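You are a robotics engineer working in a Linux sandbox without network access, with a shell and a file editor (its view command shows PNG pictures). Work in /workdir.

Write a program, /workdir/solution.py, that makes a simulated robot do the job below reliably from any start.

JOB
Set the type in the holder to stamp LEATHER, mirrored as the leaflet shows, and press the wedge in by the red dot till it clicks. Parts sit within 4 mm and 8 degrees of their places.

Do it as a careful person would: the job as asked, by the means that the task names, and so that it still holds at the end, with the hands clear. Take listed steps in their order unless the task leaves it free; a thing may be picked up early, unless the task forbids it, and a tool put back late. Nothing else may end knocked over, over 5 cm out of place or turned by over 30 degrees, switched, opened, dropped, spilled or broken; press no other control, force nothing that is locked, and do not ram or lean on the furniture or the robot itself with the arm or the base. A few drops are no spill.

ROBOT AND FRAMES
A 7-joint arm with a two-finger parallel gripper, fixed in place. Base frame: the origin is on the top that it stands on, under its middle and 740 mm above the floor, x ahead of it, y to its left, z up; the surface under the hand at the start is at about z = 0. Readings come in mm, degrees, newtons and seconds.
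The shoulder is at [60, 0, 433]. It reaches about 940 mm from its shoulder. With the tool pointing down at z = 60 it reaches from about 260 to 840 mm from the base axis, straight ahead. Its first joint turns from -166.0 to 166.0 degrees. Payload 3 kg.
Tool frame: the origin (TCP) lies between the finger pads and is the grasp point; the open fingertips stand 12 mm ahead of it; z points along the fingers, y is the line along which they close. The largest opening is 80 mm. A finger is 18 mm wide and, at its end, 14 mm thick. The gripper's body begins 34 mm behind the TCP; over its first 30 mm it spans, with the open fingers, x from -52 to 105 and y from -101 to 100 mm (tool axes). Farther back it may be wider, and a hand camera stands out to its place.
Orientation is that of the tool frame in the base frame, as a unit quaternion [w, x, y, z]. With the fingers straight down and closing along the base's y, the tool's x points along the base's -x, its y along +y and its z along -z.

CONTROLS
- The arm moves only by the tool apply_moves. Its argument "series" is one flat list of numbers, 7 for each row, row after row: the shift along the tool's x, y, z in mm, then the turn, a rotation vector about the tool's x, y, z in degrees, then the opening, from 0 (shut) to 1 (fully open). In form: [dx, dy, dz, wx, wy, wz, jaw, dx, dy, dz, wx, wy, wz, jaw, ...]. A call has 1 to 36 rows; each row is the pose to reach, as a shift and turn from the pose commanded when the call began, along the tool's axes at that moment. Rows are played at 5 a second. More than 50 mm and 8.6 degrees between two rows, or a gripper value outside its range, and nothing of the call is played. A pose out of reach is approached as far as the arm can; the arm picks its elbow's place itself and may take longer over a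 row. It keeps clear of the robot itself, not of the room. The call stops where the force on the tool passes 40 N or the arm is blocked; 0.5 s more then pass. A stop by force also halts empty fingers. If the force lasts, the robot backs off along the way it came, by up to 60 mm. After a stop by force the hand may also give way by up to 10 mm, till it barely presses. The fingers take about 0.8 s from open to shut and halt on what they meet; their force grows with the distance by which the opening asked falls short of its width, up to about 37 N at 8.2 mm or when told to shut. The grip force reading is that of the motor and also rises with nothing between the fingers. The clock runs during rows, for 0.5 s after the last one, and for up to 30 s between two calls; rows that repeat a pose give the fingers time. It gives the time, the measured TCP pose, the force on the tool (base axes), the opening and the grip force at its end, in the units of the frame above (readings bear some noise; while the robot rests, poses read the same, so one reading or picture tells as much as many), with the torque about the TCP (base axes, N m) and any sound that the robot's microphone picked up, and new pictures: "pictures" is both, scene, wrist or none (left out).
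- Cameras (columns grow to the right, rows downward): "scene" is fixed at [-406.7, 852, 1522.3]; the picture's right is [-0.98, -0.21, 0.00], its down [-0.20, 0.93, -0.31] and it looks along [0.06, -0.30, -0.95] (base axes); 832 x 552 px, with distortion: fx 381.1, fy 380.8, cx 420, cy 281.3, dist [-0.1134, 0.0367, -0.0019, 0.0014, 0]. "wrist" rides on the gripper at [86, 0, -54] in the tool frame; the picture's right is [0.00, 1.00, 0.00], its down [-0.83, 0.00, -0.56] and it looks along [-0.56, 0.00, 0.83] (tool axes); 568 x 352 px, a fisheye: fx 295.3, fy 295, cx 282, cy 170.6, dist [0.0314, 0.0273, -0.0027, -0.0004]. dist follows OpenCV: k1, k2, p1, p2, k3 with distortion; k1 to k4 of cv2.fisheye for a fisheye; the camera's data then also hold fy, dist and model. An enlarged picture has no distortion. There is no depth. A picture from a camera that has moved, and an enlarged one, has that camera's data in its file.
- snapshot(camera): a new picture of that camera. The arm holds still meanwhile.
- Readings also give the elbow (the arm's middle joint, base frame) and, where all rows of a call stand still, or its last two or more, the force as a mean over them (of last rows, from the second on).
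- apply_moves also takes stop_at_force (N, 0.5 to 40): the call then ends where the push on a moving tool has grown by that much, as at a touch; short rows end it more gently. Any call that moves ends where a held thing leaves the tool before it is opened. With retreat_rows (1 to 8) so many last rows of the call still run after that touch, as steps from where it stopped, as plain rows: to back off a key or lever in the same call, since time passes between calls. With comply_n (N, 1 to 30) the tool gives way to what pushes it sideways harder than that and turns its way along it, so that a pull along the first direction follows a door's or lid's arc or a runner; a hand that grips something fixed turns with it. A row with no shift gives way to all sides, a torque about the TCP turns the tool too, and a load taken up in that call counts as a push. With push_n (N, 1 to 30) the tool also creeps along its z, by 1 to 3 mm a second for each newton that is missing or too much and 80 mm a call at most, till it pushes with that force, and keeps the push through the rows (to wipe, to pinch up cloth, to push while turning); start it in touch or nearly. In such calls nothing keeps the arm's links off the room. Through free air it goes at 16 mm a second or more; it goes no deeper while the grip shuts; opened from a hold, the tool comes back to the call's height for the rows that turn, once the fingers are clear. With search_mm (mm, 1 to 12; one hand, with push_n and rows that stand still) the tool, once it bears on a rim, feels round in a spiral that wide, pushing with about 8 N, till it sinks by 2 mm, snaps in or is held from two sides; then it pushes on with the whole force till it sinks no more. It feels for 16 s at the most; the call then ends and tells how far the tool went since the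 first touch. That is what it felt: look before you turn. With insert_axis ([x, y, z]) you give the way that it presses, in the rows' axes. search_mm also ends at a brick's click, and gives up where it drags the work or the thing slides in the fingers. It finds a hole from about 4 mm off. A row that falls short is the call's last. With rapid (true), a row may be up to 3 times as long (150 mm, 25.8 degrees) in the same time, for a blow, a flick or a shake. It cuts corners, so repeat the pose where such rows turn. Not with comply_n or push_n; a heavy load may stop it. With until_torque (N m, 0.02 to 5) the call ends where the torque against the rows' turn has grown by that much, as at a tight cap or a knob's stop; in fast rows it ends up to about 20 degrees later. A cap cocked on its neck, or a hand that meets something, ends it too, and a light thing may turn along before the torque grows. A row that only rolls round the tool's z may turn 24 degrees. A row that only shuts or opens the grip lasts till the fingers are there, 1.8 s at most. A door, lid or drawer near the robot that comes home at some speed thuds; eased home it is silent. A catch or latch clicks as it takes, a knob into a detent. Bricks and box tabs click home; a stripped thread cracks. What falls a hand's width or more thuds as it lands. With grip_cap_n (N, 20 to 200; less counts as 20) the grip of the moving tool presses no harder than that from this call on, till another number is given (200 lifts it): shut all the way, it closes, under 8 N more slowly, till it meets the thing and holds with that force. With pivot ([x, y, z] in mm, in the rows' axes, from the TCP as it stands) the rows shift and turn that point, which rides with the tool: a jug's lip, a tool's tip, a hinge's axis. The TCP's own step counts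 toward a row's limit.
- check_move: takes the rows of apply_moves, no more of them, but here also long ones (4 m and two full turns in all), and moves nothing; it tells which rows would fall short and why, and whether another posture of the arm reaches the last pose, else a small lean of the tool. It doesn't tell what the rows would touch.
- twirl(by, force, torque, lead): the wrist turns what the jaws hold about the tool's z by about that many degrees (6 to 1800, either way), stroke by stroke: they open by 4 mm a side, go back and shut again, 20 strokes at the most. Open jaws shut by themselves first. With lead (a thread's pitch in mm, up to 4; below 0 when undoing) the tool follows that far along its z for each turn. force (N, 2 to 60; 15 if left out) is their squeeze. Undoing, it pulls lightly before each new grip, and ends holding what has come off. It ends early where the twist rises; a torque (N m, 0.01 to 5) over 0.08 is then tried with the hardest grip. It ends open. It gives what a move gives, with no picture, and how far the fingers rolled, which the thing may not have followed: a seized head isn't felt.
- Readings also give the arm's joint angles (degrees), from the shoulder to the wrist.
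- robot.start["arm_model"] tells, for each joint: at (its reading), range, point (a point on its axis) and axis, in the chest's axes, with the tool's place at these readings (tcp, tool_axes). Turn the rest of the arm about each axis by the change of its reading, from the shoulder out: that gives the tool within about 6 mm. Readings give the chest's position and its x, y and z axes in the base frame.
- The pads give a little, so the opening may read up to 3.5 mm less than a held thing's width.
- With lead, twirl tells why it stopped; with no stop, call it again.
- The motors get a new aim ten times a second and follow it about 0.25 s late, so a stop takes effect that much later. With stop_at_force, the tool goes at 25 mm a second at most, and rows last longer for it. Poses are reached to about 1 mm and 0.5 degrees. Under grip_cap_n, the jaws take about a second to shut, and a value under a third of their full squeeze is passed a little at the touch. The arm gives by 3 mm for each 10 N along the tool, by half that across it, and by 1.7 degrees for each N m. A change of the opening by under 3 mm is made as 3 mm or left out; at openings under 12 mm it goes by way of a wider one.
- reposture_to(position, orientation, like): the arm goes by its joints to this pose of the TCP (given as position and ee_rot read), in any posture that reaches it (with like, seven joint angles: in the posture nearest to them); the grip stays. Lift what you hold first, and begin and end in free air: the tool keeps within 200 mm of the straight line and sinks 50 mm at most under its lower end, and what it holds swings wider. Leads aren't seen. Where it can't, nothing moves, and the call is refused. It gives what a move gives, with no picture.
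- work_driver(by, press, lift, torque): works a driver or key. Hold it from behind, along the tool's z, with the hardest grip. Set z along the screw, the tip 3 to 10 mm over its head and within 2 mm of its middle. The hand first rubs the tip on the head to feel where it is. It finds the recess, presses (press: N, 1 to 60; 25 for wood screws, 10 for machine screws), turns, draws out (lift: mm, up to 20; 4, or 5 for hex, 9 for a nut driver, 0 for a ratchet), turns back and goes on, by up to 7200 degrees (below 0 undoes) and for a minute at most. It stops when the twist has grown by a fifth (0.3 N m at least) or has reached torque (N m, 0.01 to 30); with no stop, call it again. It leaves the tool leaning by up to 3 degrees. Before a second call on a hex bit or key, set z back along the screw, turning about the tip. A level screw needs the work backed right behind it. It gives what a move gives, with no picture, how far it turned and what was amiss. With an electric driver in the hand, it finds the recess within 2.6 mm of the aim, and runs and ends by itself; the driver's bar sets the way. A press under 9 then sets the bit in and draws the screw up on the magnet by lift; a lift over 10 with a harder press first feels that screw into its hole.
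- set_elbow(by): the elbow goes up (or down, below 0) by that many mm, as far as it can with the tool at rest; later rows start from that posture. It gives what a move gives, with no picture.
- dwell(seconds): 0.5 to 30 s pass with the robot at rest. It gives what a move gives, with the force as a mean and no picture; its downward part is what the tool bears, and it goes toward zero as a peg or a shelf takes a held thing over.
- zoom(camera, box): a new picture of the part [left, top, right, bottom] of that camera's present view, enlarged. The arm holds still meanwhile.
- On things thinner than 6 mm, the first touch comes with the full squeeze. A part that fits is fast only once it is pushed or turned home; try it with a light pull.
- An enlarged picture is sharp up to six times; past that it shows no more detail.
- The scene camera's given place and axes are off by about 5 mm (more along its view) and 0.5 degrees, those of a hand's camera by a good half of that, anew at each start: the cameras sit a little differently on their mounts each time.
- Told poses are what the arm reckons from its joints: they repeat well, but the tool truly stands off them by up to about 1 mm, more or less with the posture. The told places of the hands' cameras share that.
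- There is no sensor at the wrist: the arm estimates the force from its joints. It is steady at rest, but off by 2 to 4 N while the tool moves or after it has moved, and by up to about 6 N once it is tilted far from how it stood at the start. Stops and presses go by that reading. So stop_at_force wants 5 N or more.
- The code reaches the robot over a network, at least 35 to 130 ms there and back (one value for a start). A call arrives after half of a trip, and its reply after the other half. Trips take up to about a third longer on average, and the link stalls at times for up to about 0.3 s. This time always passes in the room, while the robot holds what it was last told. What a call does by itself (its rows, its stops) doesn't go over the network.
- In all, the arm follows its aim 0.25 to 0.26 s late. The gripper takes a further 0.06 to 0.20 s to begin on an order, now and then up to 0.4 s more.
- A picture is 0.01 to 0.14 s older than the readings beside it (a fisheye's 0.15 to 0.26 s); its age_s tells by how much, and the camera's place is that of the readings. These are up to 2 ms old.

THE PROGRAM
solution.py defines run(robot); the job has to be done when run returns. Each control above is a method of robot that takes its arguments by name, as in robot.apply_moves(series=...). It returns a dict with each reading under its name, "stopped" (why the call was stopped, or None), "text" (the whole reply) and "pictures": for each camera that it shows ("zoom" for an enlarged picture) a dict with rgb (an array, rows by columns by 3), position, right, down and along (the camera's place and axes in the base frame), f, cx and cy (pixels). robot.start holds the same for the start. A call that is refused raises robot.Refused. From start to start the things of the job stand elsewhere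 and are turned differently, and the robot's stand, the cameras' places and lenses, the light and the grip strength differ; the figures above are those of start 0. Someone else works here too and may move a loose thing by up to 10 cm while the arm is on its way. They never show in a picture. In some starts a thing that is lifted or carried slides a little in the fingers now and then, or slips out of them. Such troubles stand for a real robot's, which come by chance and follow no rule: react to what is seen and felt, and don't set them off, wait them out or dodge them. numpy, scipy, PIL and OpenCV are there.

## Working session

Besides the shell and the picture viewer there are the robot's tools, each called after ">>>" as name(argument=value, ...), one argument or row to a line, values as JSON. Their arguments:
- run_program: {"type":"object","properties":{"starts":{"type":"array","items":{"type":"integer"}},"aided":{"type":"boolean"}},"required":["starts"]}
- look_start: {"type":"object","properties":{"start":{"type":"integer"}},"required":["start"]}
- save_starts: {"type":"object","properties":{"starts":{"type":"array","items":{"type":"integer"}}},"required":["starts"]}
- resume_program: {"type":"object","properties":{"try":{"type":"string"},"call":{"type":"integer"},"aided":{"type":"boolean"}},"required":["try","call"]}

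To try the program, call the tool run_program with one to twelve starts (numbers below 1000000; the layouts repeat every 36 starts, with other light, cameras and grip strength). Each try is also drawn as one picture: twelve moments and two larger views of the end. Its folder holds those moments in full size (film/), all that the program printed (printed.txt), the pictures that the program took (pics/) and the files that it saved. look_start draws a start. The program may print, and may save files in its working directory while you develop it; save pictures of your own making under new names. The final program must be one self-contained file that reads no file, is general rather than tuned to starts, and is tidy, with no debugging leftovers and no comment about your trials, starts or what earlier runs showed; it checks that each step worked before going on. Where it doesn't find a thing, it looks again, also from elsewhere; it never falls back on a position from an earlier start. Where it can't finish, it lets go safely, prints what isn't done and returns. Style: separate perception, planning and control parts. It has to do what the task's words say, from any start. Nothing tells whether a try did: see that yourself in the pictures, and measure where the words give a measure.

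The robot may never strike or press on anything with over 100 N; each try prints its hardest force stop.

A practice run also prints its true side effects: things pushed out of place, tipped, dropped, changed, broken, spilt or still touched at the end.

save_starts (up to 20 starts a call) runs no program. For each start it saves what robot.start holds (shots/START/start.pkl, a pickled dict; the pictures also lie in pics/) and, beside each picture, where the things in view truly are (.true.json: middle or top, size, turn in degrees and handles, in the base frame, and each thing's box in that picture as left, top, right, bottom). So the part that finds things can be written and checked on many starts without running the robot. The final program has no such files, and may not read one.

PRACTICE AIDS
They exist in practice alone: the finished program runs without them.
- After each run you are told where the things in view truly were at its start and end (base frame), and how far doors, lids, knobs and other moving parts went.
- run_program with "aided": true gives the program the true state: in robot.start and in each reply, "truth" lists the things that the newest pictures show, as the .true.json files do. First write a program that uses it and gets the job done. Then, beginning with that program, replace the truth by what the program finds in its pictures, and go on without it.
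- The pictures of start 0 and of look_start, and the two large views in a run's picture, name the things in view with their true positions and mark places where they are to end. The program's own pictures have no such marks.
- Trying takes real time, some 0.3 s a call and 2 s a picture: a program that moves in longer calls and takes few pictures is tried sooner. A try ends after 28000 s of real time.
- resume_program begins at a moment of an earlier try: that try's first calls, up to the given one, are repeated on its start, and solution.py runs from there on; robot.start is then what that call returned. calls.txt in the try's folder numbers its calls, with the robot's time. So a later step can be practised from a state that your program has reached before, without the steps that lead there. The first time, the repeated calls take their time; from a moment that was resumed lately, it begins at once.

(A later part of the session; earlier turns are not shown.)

```bash
cd /workdir && ls -la . src dev && wc -l src/*.py && awk 'length>120 {print FILENAME": "FNR": "length}' src/*.py | head -50; diff -r src /tmp/src_032 && echo same
```

```text
.:
total 180
drwxr-xr-x  8 agent agent   4096 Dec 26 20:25 .
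drwxr-xr-x 22 root  root    4096 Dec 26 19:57 ..
drwxr-xr-x  2 agent agent   4096 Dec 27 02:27 dev
drwxr-xr-x  2 agent agent   4096 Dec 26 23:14 pics
drwxr-xr-x 86 agent agent   4096 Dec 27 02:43 runs
drwxr-xr-x 38 agent agent   4096 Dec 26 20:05 shots
-rw-r--r--  1 agent agent 109892 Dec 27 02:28 solution.py
drwxr-xr-x  2 agent agent   4096 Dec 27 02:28 src
drwxr-xr-x  3 agent agent   4096 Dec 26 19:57 start0
-rw-r--r--  1 agent agent    776 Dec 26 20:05 survey.py
-rw-r--r--  1 agent agent  36457 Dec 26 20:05 survey.txt

dev:
total 21228
drwxr-xr-x 2 agent agent     4096 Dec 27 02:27 .
drwxr-xr-x 8 agent agent     4096 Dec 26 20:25 ..
-rw-r--r-- 1 agent agent     2583 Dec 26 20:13 ba1.py
-rw-r--r-- 1 agent agent      731 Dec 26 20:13 ba2.py
-rw-r--r-- 1 agent agent   143307 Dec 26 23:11 body.pkl
-rw-r--r-- 1 agent agent     3347 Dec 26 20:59 c1.py
-rw-r--r-- 1 agent agent      290 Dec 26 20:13 cal1.pkl
-rw-r--r-- 1 agent agent     1032 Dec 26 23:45 drop.py
-rw-r--r-- 1 agent agent     3791 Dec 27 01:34 e1.py
-rw-r--r-- 1 agent agent      856 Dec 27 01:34 e2.py
-rw-r--r-- 1 agent agent     1596 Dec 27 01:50 e3.py
-rw-r--r-- 1 agent agent     2049 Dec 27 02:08 e4.py
-rw-r--r-- 1 agent agent     1970 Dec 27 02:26 e5.py
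-rw-r--r-- 1 agent agent      364 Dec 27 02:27 e6.py
-rw-r--r-- 1 agent agent     1986 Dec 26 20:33 e7.py
-rw-r--r-- 1 agent agent     2434 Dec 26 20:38 e8.py
-rw-r--r-- 1 agent agent      234 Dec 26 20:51 e9.py
-rw-r--r-- 1 agent agent 21301642 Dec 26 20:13 fixed1.pkl
-rw-r--r-- 1 agent agent     2119 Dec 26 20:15 h1.py
-rw-r--r-- 1 agent agent     4992 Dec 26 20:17 holders.pkl
-rw-r--r-- 1 agent agent     1100 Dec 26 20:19 leaf.py
-rw-r--r-- 1 agent agent     3319 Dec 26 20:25 lib.py
-rwxr-xr-x 1 agent agent      127 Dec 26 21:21 mk.sh
-rw-r--r-- 1 agent agent     2065 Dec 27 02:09 mod.py
-rw-r--r-- 1 agent agent      673 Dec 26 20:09 mont.py
-rw-r--r-- 1 agent agent      859 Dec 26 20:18 plate.py
-rw-r--r-- 1 agent agent      749 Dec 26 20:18 plate2.py
-rw-r--r-- 1 agent agent     1500 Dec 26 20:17 stats.py
-rw-r--r-- 1 agent agent      816 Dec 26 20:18 stats2.py
-rw-r--r-- 1 agent agent      332 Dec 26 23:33 sub.py
-rw-r--r-- 1 agent agent     1003 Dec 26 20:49 t1.py
-rw-r--r-- 1 agent agent      927 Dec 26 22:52 t10.py
-rw-r--r-- 1 agent agent      733 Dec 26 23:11 t11.py
-rw-r--r-- 1 agent agent     1580 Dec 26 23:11 t12.py
-rw-r--r-- 1 agent agent      882 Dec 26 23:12 t13.py
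-rw-r--r-- 1 agent agent      555 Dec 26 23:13 t14.py
-rw-r--r-- 1 agent agent     1235 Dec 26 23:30 t15.py
-rw-r--r-- 1 agent agent      724 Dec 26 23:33 t16.py
-rw-r--r-- 1 agent agent     1579 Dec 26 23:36 t17.py
-rw-r--r-- 1 agent agent      815 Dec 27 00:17 t18.py
-rw-r--r-- 1 agent agent     1467 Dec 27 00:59 t19.py
-rw-r--r-- 1 agent agent     2964 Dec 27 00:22 t2.py
-rw-r--r-- 1 agent agent     1440 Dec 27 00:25 t20.py
-rw-r--r-- 1 agent agent     1192 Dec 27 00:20 t21.py
-rw-r--r-- 1 agent agent      880 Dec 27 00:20 t22.py
-rw-r--r-- 1 agent agent      738 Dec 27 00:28 t23.py
-rw-r--r-- 1 agent agent     1490 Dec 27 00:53 t24.py
-rw-r--r-- 1 agent agent     1490 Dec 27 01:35 t24b.py
-rw-r--r-- 1 agent agent      882 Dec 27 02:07 t25.py
-rw-r--r-- 1 agent agent     1266 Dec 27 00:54 t26.py
-rw-r--r-- 1 agent agent     1389 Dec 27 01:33 t27.py
-rw-r--r-- 1 agent agent      653 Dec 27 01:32 t28.py
-rw-r--r-- 1 agent agent      734 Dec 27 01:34 t29.py
-rw-r--r-- 1 agent agent      826 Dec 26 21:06 t3.py
-rw-r--r-- 1 agent agent      490 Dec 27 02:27 t30.py
-rw-r--r-- 1 agent agent      701 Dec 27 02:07 t31.py
-rw-r--r-- 1 agent agent      667 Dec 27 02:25 t32.py
-rw-r--r-- 1 agent agent      850 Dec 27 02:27 t33.py
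-rw-r--r-- 1 agent agent     1734 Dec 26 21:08 t4.py
-rw-r--r-- 1 agent agent     1878 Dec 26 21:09 t5.py
-rw-r--r-- 1 agent agent     1109 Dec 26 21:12 t6.py
-rw-r--r-- 1 agent agent     1082 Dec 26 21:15 t7.py
-rw-r--r-- 1 agent agent     1426 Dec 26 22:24 t8.py
-rw-r--r-- 1 agent agent      414 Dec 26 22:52 t9.py
-rw-r--r-- 1 agent agent     5289 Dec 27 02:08 tap.py
-rwxr-xr-x 1 agent agent      295 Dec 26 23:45 tr.sh
-rw-r--r-- 1 agent agent      389 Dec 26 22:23 v.py
-rw-r--r-- 1 agent agent     1314 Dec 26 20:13 v1.py
-rw-r--r-- 1 agent agent      920 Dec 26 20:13 v2.py
-rw-r--r-- 1 agent agent     1812 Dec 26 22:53 x1.py
-rw-r--r-- 1 agent agent     1268 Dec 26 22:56 x2.py

src:
total 124
drwxr-xr-x 2 agent agent  4096 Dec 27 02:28 .
drwxr-xr-x 8 agent agent  4096 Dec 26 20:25 ..
-rw-r--r-- 1 agent agent  9808 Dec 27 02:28 00_base.py
-rw-r--r-- 1 agent agent 11235 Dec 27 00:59 10_view.py
-rw-r--r-- 1 agent agent 19626 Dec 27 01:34 11_parts.py
-rw-r--r-- 1 agent agent  5643 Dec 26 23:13 20_kin.py
-rw-r--r-- 1 agent agent 26982 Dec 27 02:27 21_plan.py
-rw-r--r-- 1 agent agent  5270 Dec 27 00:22 30_control.py
-rw-r--r-- 1 agent agent 26039 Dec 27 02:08 40_job.py
   293 src/00_base.py
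   224 src/10_view.py
   353 src/11_parts.py
   103 src/20_kin.py
   478 src/21_plan.py
   112 src/30_control.py
   536 src/40_job.py
  2099 total
src/11_parts.py: 110: 121
src/11_parts.py: 121: 122
src/11_parts.py: 169: 129
src/11_parts.py: 271: 121
src/11_parts.py: 293: 122
src/30_control.py: 54: 123
src/30_control.py: 83: 121
src/40_job.py: 113: 123
src/40_job.py: 484: 122
same
```

```bash
cd /workdir && cat src/00_base.py src/10_view.py
```

```text
"""Set a line of brass type in its holder and lock it with the wedge.

The file has five parts: geometry and models, perception, planning, control and the job itself.
Lengths are in mm and angles in degrees; a pose is a 4 x 4 matrix in the base frame.
"""
import contextlib
import copy
import functools
import itertools
from dataclasses import dataclass, field, replace

import cv2
import numpy as np
from scipy import ndimage
from scipy.optimize import least_squares, minimize
from scipy.sparse.csgraph import dijkstra
from scipy.spatial import ConvexHull
from scipy.spatial.transform import Rotation

WEDGE = "wedge"
UNREAD = "unread type"
LINE = [*"LEATHER", WEDGE]


class Setback(Exception):
    """A step did not work, but a fresh look and another attempt may still do it."""


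class Slipped(Setback):
    """The held part has left the fingers."""


class Bumped(Setback):
    """The arm has met something on its way."""


class Refusal(Setback):
    """The robot has refused a move; nothing has moved."""


class OutOfReach(Setback):
    """The arm has fallen short of a pose."""


class GiveUp(Exception):
    """The job cannot be finished."""


# ======================================================================================
# Geometry and models
# ======================================================================================

AXES = np.r_[np.eye(3), -np.eye(3)]
UP = AXES[2]


def pose(rotation=None, position=(0, 0, 0)):
    matrix = np.eye(4)
    if rotation is not None:
        matrix[:3, :3] = rotation
    matrix[:3, 3] = position
    return matrix


def shift(x=0.0, y=0.0, z=0.0):
    return pose(position=(x, y, z))


def turn(axis, degrees):
    return pose(Rotation.from_euler(axis, degrees, degrees=True).as_matrix())


def flat_pose(x, y, yaw, z=0.0):
    return shift(x, y, z) @ turn("z", yaw)


def from_vector(six):
    """The pose that a shift and a rotation vector describe."""
    return pose(Rotation.from_rotvec(six[3:], degrees=True).as_matrix(), six[:3])


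def to_vector(matrix):
    return np.r_[matrix[:3, 3], Rotation.from_matrix(matrix[:3, :3]).as_rotvec(degrees=True)]


def inverse(matrix):
    return pose(matrix[:3, :3].T, -matrix[:3, :3].T @ matrix[:3, 3])


def carry(matrix, points):
    """Points given in a pose's frame, in the frame that the pose is given in."""
    return np.asarray(points, float) @ matrix[:3, :3].T + matrix[:3, 3]


def heading(vector):
    return np.degrees(np.arctan2(vector[1], vector[0]))


def wrap(degrees):
    return (degrees + 180.0) % 360.0 - 180.0


def gap_between(first, second):
    """How far two poses lie apart: (mm, degrees)."""
    six = to_vector(inverse(first) @ second)
    return np.linalg.norm(six[:3]), np.linalg.norm(six[3:])


def box_corners(low, high):
    return np.array(list(itertools.product(*zip(low, high))), float)


def tool_pose(position, yaw, tilt=0.0):
    """Fingers down and the hand camera facing along yaw; a positive tilt raises the camera."""
    return shift(*position) @ turn("z", yaw) @ turn("y", 180.0 + tilt)


# The holder: origin on the table under its middle, x from the red dot to the line's first letter.
PLATE_HALF = (99.0, 40.0)
PLATE_TOP = 14.0
SCREWS = np.array([(x, y, 14.3) for x in (-88.0, 88.0) for y in (-29.0, 29.0)])
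SCREW_RADIUS = 4.0
DOT = np.array([-85.0, 0.0, 14.3])
RAIL_HALF = (69.0, 17.0)
RAIL_TOP = 33.0
CHANNEL_HALF = (59.5, 9.5)
CHANNEL_FLOOR = 24.0

# A part: origin in the middle of its foot, x along the line, y towards the top of its letter.
DEPTH = 18.0
BODY_HEIGHT = 21.0
FACE_HEIGHT = 23.0
WEDGE_FOOT = 10.0
WEDGE_TAPER = 6.0
WIDTHS = {"L": 12.5, "E": 13.5, "A": 16.5, "T": 14.5, "H": 15.5, "R": 15.0,
          "F": 13.0, "P": 14.0, "K": 16.0, WEDGE: 16.0, UNREAD: 14.5}

# The letters as they are cast, mirrored: the middle lines of their strokes.
STROKE = 2.4
GLYPHS = {
    "L": [[(3.85, 7.4), (3.85, -6.2), (-5.05, -6.2)]],
    "E": [[(-5.55, 6.2), (4.35, 6.2), (4.35, -6.2), (-5.55, -6.2)], [(4.35, 0), (-4.3, 0)]],
    "A": [[(-6.25, -7.25), (-0.45, 6.5), (0.45, 6.5), (6.25, -7.25)], [(-4.2, -2.8), (4.2, -2.8)]],
    "T": [[(-6.05, 6.2), (6.05, 6.2)], [(0, 6.2), (0, -7.4)]],
    "H": [[(-5.35, 7.4), (-5.35, -7.4)], [(5.35, 7.4), (5.35, -7.4)], [(-5.35, 0), (5.35, 0)]],
    "R": [[(5.1, -7.4), (5.1, 6.2), (-1.4, 6.2), (-4.5, 4.3), (-4.5, 1.5), (-1.4, -0.35), (5.1, -0.35)],
          [(-0.4, -0.35), (-5.7, -6.9)]],
    "F": [[(-5.3, 6.2), (4.1, 6.2), (4.1, -7.4)], [(4.1, 0), (-4.05, 0)]],
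    "P": [[(4.6, -7.4), (4.6, 6.2), (-1.7, 6.2), (-4.55, 4.3), (-4.55, 1.3), (-1.7, -0.6), (4.6, -0.6)]],
    "K": [[(5.6, 7.4), (5.6, -7.4)], [(5.6, -0.7), (-5.8, 6.85)], [(1.7, 1.5), (-6.3, -7.0)]],
}

# The leaflet: origin on the table under the middle of its front edge, y towards its back.
BOARD_HALF = 210.0
BOARD_LENGTH = 303.0
BOARD_LEAN = 29.0
LEAFLET_DEPTH = 193.0
DRAWINGS = [  # shade and outline on the board
    (0.25, [(-186, 236), (-72, 222), (-78, 178), (-192, 192)]),
    (0.25, [(-55, 103), (61, 88), (55, 42), (-61, 57)]),
    (0.25, [(74, 91), (196, 91), (196, 40), (74, 40)]),
    (0.55, [(-65, 217), (63, 202), (55, 143), (-65, 143)]),
    (0.55, [(68, 217), (199, 200), (199, 143), (68, 143)]),
    (0.55, [(-177, 84), (-68, 70), (-68, 8), (-190, 8)]),
]
BOARD = turn("x", 90.0 - BOARD_LEAN)
WIDE_BERTH, NARROW_BERTH = 10.0, 1.0  # how far the hand keeps from it as a rule, and at the least

# The deck of the robot's own stand, which overhangs the table.
STAND = ((-195.0, -129.0, 70.0), (149.0, 214.0, 100.0))

# The hand, in the tool frame.
FINGER_TIP = 12.0
FINGER_HALF = 9.0
FINGER_THICKNESS = 14.0
FULL_OPENING = 80.0
HAND_CAMERA = shift(86, 0, -54) @ turn("y", -34.1)


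@dataclass(eq=False)
class Part:
    """A piece of type or the wedge.

    Of a part that is not yet measured only the place is known; the pose of a doubtful one is a best guess.
    """
    name: str
    pose: np.ndarray
    width: float
    measured: bool = True
    doubtful: bool = False

    @property
    def size(self):
        return np.array([self.width, DEPTH, BODY_HEIGHT if self.name == WEDGE else FACE_HEIGHT])

    @property
    def centre(self):
        return carry(self.pose, (0, 0, self.size[2] / 2))

    @property
    def up(self):
        """The part's own axis that points most nearly upward."""
        return AXES[np.argmax(AXES @ self.pose[2, :3])]

    @property
    def upright(self):
        return self.measured and not self.doubtful and self.pose[2, 2] > 0.95

    @property
    def bounds(self):
        """Two opposite corners of a box that holds the part, in its own frame."""
        half = self.size / 2 if self.measured else np.array([14.0, 14.0, 12.0])
        return (0, 0, self.size[2] / 2) - half, (0, 0, self.size[2] / 2) + half

    @property
    def corners(self):
        return carry(self.pose, box_corners(*self.bounds))

    @property
    def bottom(self):
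        return self.corners[:, 2].min()

    @property
    def outline(self):
        """The corners of the part's true shape, in its own frame."""
        low, high = self.bounds
        if self.name != WEDGE or not self.measured:
            return box_corners(low, high)
        foot = box_corners((-WEDGE_FOOT / 2, low[1], 0), (WEDGE_FOOT / 2, high[1], 0))[::2]
        return np.r_[foot, box_corners(low + (0, 0, WEDGE_TAPER), high)]

    def moved(self, new_pose):
        return Part(self.name, new_pose, self.width)

    def resting(self, up, x, y, yaw, ground=0.0):
        """The part at rest with this axis of its own upward and its centre over x, y."""
        across = np.roll(np.abs(up), 1)
        laid = pose([across, np.cross(up, across), up]) @ shift(z=-self.size[2] / 2)
        return self.moved(flat_pose(x, y, yaw, ground + np.abs(up) @ self.size / 2) @ laid)


def unmeasured(name, centre):
    """A part of which only the colour and the rough place are known."""
    name = WEDGE if name == WEDGE else UNREAD
    part = Part(name, np.eye(4), WIDTHS[name], measured=False)
    return replace(part, pose=shift(*centre - part.centre))


def place_in_line(index):
    """Where along the channel the part of this index stands when the line is closed up."""
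    widths = [WIDTHS[name] for name in LINE]
    return CHANNEL_HALF[0] - sum(widths[:index]) - widths[index] / 2


def set_part(holder, index):
    """The part of this index as it is to stand in the holder."""
    return Part(LINE[index], holder @ shift(place_in_line(index), 0, CHANNEL_FLOOR), WIDTHS[LINE[index]])


def apart(first, second):
    return np.linalg.norm(first.centre - second.centre)


@dataclass
class Bench:
    """What is known of the work place."""
    holder: np.ndarray = None
    leaflet: np.ndarray = None
    berth: float = WIDE_BERTH
    loose: list = field(default_factory=list)
    line: list = field(default_factory=list)
    table_points: list = field(default_factory=list)

    def ground(self, points):
        """The height of the table or the holder at these places."""
        away = np.abs(carry(inverse(self.holder), points)[..., :2])
        return np.select([(away < half).all(-1) for half in (CHANNEL_HALF, RAIL_HALF, PLATE_HALF)],
                         [CHANNEL_FLOOR, RAIL_TOP, PLATE_TOP], 0.0)

    def relief(self, points, parts):
        """The same, with those of the parts that stand upright."""
        heights = self.ground(points)
        for part in filter(lambda part: part.upright, parts):
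            covered = (np.abs(carry(inverse(part.pose), points)[..., :2]) < part.size[:2] / 2).all(-1)
            heights[covered] = part.bottom + BODY_HEIGHT
        return heights

    def swap(self, old, new):
        """Replace what is known of a loose part; either may be None."""
        self.loose = [part for part in self.loose if part is not old] + [new] * (new is not None)
        return new


# ======================================================================================
# Perception
# ======================================================================================

class View:
    """A picture with its camera. Colours are kept as logarithms, relative to the table's."""

    def __init__(self, picture, mount=np.eye(4), white=0.0):
        self.rgb = picture["rgb"]
        self.tones = (np.log(self.rgb + 6.0) - white).astype(np.float32)
        self.table_tones = np.percentile(self.tones[::8, ::8], 70, axis=(0, 1))
        self.glare = (self.rgb[..., :2] > 244).all(-1)
        self.size = np.array(self.rgb.shape[1::-1])
        self.lens, self.bend = picture.get("model"), picture.get("dist")
        self.focal = np.array([picture["f"], picture.get("fy", picture["f"])])
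        self.middle = np.array([picture["cx"], picture["cy"]])
        axes = Rotation.from_matrix(np.c_[picture["right"], picture["down"], picture["along"]])
        self.told = pose(axes.as_matrix(), picture["position"])
        self.camera = self.told @ mount

    @property
    def eye(self):
        return self.camera[:3, 3]

    def _fisheye(self, angle):
        return angle * np.polyval([*self.bend[::-1], 1.0], angle ** 2)

    def project(self, points, camera=None):
        """The pixels of points; those far off the camera's axis are put outside the picture."""
        local = carry(inverse(self.camera if camera is None else camera), points)
        flat = local[..., :2] / np.maximum(local[..., 2:], 1e-3)
        radius = np.linalg.norm(flat, axis=-1, keepdims=True) + 1e-9
        if self.lens == "fisheye":
            flat = flat * self._fisheye(np.arctan(radius)) / radius
        elif self.lens:
            k1, k2, p1, p2, k3 = self.bend
            flat = (flat * np.polyval([k3, k2, k1, 1.0], radius ** 2)
                    + 2 * flat.prod(-1, keepdims=True) * (p1, p2) + (radius ** 2 + 2 * flat ** 2) * (p2, p1))
        return np.where(radius < 3.0, flat * self.focal + self.middle, -1000.0)

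    def rays(self, pixels):
        """The directions in which the hand camera sees these pixels."""
        flat = (np.asarray(pixels, float) - self.middle) / self.focal
        if self.lens == "fisheye":
            radius = np.linalg.norm(flat, axis=-1, keepdims=True) + 1e-9
            angles = np.linspace(0, 1.4, 400)
            flat = flat * np.tan(np.interp(radius, self._fisheye(angles), angles)) / radius
        rays = np.concatenate([flat, np.ones_like(flat[..., :1])], axis=-1) @ self.camera[:3, :3].T
        return rays / np.linalg.norm(rays, axis=-1, keepdims=True)

    def on_level(self, pixels, height):
        rays = self.rays(pixels)
        return self.eye + rays * (height - self.eye[2]) / np.minimum(rays[..., 2:], -1e-3)

    def covers(self, pixels, border=1.0):
        return ((pixels >= border) & (pixels <= self.size - 1 - border)).all(-1)

    def sample(self, points, image=None):
        """The colours at a grid of points, and which of the points lie in the picture."""
        pixels = self.project(points).astype(np.float32)
        image = self.tones if image is None else image
        return cv2.remap(image, pixels, None, cv2.INTER_LINEAR, borderMode=cv2.BORDER_REPLICATE), self.covers(pixels)

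    def box_around(self, points):
        """The square of the picture to enlarge for a good sight of these points, or None."""
        pixels = self.project(points)
        if not self.covers(pixels.mean(0), 4):
            return None
        half = np.clip(np.ptp(pixels, axis=0).max() / 2, 30, self.size.min() / 2)
        middle = np.clip((pixels.min(0) + pixels.max(0)) / 2, half, self.size - half)
        return [int(edge) for edge in (*(middle - half), *(middle + half))]


def grid(frame, half_x, half_y, step):
    """Points that cover a rectangle round the frame's origin; columns run along x, rows along y."""
    columns, rows = int(half_x / step), int(half_y / step)
    x, y = np.meshgrid(np.arange(-columns, columns + 1) * step, np.arange(-rows, rows + 1) * step)
    return carry(frame, np.stack([x, y, np.zeros_like(x)], axis=-1))


def warmth(tones):
    return tones[..., 0] - tones[..., 2]


def redness(tones):
    return tones[..., 0] - tones[..., 1]


def yellowness(tones):
    return tones[..., 1] - tones[..., 2]


def filtered(image, kernel):
    return cv2.filter2D(image.astype(np.float32), -1, kernel.astype(np.float32), borderType=cv2.BORDER_REPLICATE)


def holder_candidates(view, count=3):
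    """Where the picture shows something like a brown plate with a dark middle, best first."""
    step = 4.0
    points = grid(shift(200, 0, 20), 700, 850, step)
    tones, seen = view.sample(points)
    local = grid(np.eye(4), 125, 125, step)
    best, best_yaw = np.full(seen.shape, -1.0), np.zeros(seen.shape)
    for yaw in range(0, 180, 6):
        away = np.abs(carry(turn("z", -yaw), local)[..., :2])
        plate, rails = (away < PLATE_HALF).all(-1), (away < RAIL_HALF).all(-1)
        window = (away < np.add(PLATE_HALF, 14)).all(-1)
        window = window / window.sum()
        score = 0.0
        for image, pattern, noise in ((tones.mean(-1), -1.0 * plate - 0.4 * rails, 0.12),
                                      (warmth(tones), 1.0 * (plate & ~rails), 0.06)):
            pattern = pattern - (pattern * window).sum()
            pattern = pattern * window / np.sqrt((pattern ** 2 * window).sum())
            spread = np.maximum(filtered(image ** 2, window) - filtered(image, window) ** 2, 0)
            score = score + filtered(image, pattern) / np.sqrt(spread + noise ** 2) / 2
        score[filtered(seen, plate / plate.sum()) < 0.9] = -1
        best_yaw[score > best] = yaw
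        best = np.maximum(best, score)
    candidates = []
    while len(candidates) < count and best.max() > 0.38:
        peak = np.unravel_index(best.argmax(), best.shape)
        candidates.append(flat_pose(*points[peak][:2], best_yaw[peak]))
        best[np.linalg.norm(points - points[peak], axis=-1) < 60] = -1
    return candidates


def find_screw(view, centre, reach):
    """The middle of a grey screw head near centre that stands out from the brown all round it, or None."""
    step, radius = 0.25, SCREW_RADIUS
    points = grid(shift(*centre), reach + radius + 4, reach + radius + 4, step)
    tones, seen = view.sample(points)
    image = cv2.GaussianBlur(-warmth(tones), (0, 0), 0.4 / step)
    local = grid(np.eye(4), radius + 3.5, radius + 3.5, step)
    distance, sector = np.linalg.norm(local, axis=-1), heading(local.T).T // 60 % 6
    inner = distance < radius - 1
    rings = [(np.abs(distance - radius - 2.4) < 1) & (sector == number) for number in range(6)]
    inside = filtered(image, inner / inner.sum())
    around = np.array([filtered(image, ring / ring.sum()) for ring in rings])
    score = inside - around.max(0)
    score[(filtered(~seen, distance < radius + 3) > 0.5) | (np.linalg.norm(points - centre, axis=-1) > reach)] = 0
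    peak = np.unravel_index(score.argmax(), score.shape)
    if score[peak] < 0.22:
        return None
    rim = np.median(around, axis=0)[peak]
    disc = (image > (inside[peak] + rim) / 2) & (np.linalg.norm(points - points[peak], axis=-1) < radius + 2)
    disc = points[ndimage.binary_closing(disc, np.ones((7, 7)))]
    if not 0.7 < len(disc) * step ** 2 / (np.pi * radius ** 2) < 1.45:
        return None
    narrow, wide = np.linalg.eigvalsh(np.cov(disc[:, :2].T))
    return disc.mean(0) if wide < 1.5 * narrow else None


def find_screws(view, holder, reach):
    """The holder's screws that show near their expected places: (in the holder, as seen)."""
    found = [(screw, find_screw(view, carry(holder, screw), reach)) for screw in SCREWS]
    return [(screw, seen) for screw, seen in found if seen is not None]


def holder_from_screws(view, screws):
    """The holder's pose, but for a half turn, if at least three screws were found and they agree."""
    if len(screws) < 3:
        return None
    local, seen = np.array(screws)[:, :, :2].transpose(1, 0, 2) @ (1, 1j)
    spin = np.vdot(local - local.mean(), seen - seen.mean()) / np.vdot(local - local.mean(), local - local.mean())
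    origin = seen.mean() - spin * local.mean()
    if np.abs(origin + spin * local - seen).max() > 1.8 or abs(abs(spin) - 1) > 0.01 + 14 / view.eye[2]:
        return None
    return flat_pose(origin.real, origin.imag, np.angle(spin, deg=True))


def dot_area(view, holder):
    """How many mm2 of red show about where the holder's red dot should be."""
    tones, seen = view.sample(grid(holder @ shift(*DOT), 11, 11, 1.0))
    return (seen & (redness(tones) - yellowness(tones) > 0.3)).sum()


def calibrate(sightings, holder):
    """How the hand camera really sits, and the holder's pose, from screws seen in several views."""
    marks = [(view, np.array([screw for screw, _ in screws]), view.project([seen for _, seen in screws]))
             for view, screws in sightings]

    def misses(values):
        mount, placed = from_vector(values[:6]), holder @ flat_pose(*values[6:])
        errors = [(view.project(carry(placed, screws), view.told @ mount) - pixels).ravel()
                  * np.linalg.norm(view.eye - holder[:3, 3]) / view.focal[0] for view, screws, pixels in marks]
        return np.concatenate([*errors, values[:3] / 12, values[3:6] / 1.2])

    values = least_squares(misses, np.zeros(9), loss="soft_l1", f_scale=0.5).x
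    return from_vector(values[:6]), holder @ flat_pose(*values[6:])


def table_white(view, holder):
    """The colour of the table beside the holder."""
    tones, seen = view.sample(grid(holder, 170, 110, 4))
    return np.median(tones[seen], axis=0)


def find_leaflet(view, holder, side):
    """The leaflet's pose on this side of the holder, found by the pattern of its drawings, or None."""
    spots = grid(shift(0, 135), 200, 125, 12).reshape(-1, 3)
    shades = np.zeros(len(spots))
    for shade, outline in DRAWINGS:
        inside = [cv2.pointPolygonTest(np.float32(outline), tuple(spot[:2]), False) > 0 for spot in spots]
        shades[inside] = 1 - shade
    spots = carry(BOARD, spots)
    image = cv2.GaussianBlur(warmth(view.tones) - view.tones.mean(-1), (0, 0), 2.0)

    def placed(values):
        return holder @ turn("z", side) @ flat_pose(*values)

    def match(guesses):
        samples, seen = view.sample(np.array([carry(placed(values), spots) for values in guesses]), image)
        weights = seen / (seen.sum(1, keepdims=True) + 1e-9)
        first, second = (series - (series * weights).sum(1, keepdims=True) for series in (samples, shades[None]))
        spread = np.sqrt((first ** 2 * weights).sum(1) * (second ** 2 * weights).sum(1)) + 0.005
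        return (first * second * weights).sum(1) / spread * np.minimum(1, seen.mean(1) / 0.7)

    guesses = list(itertools.product(range(-210, 211, 15), range(80, 291, 12), range(-28, 29, 7)))
    best = min((minimize(lambda values: -match([values])[0], guesses[index], method="Nelder-Mead",
                         options={"initial_simplex": guesses[index] + np.eye(4, 3) * (8, 8, 4), "xatol": 0.5})
                for index in np.argsort(match(guesses))[-3:]), key=lambda result: result.fun)
    return placed(best.x) if -best.fun > 0.58 else None
```

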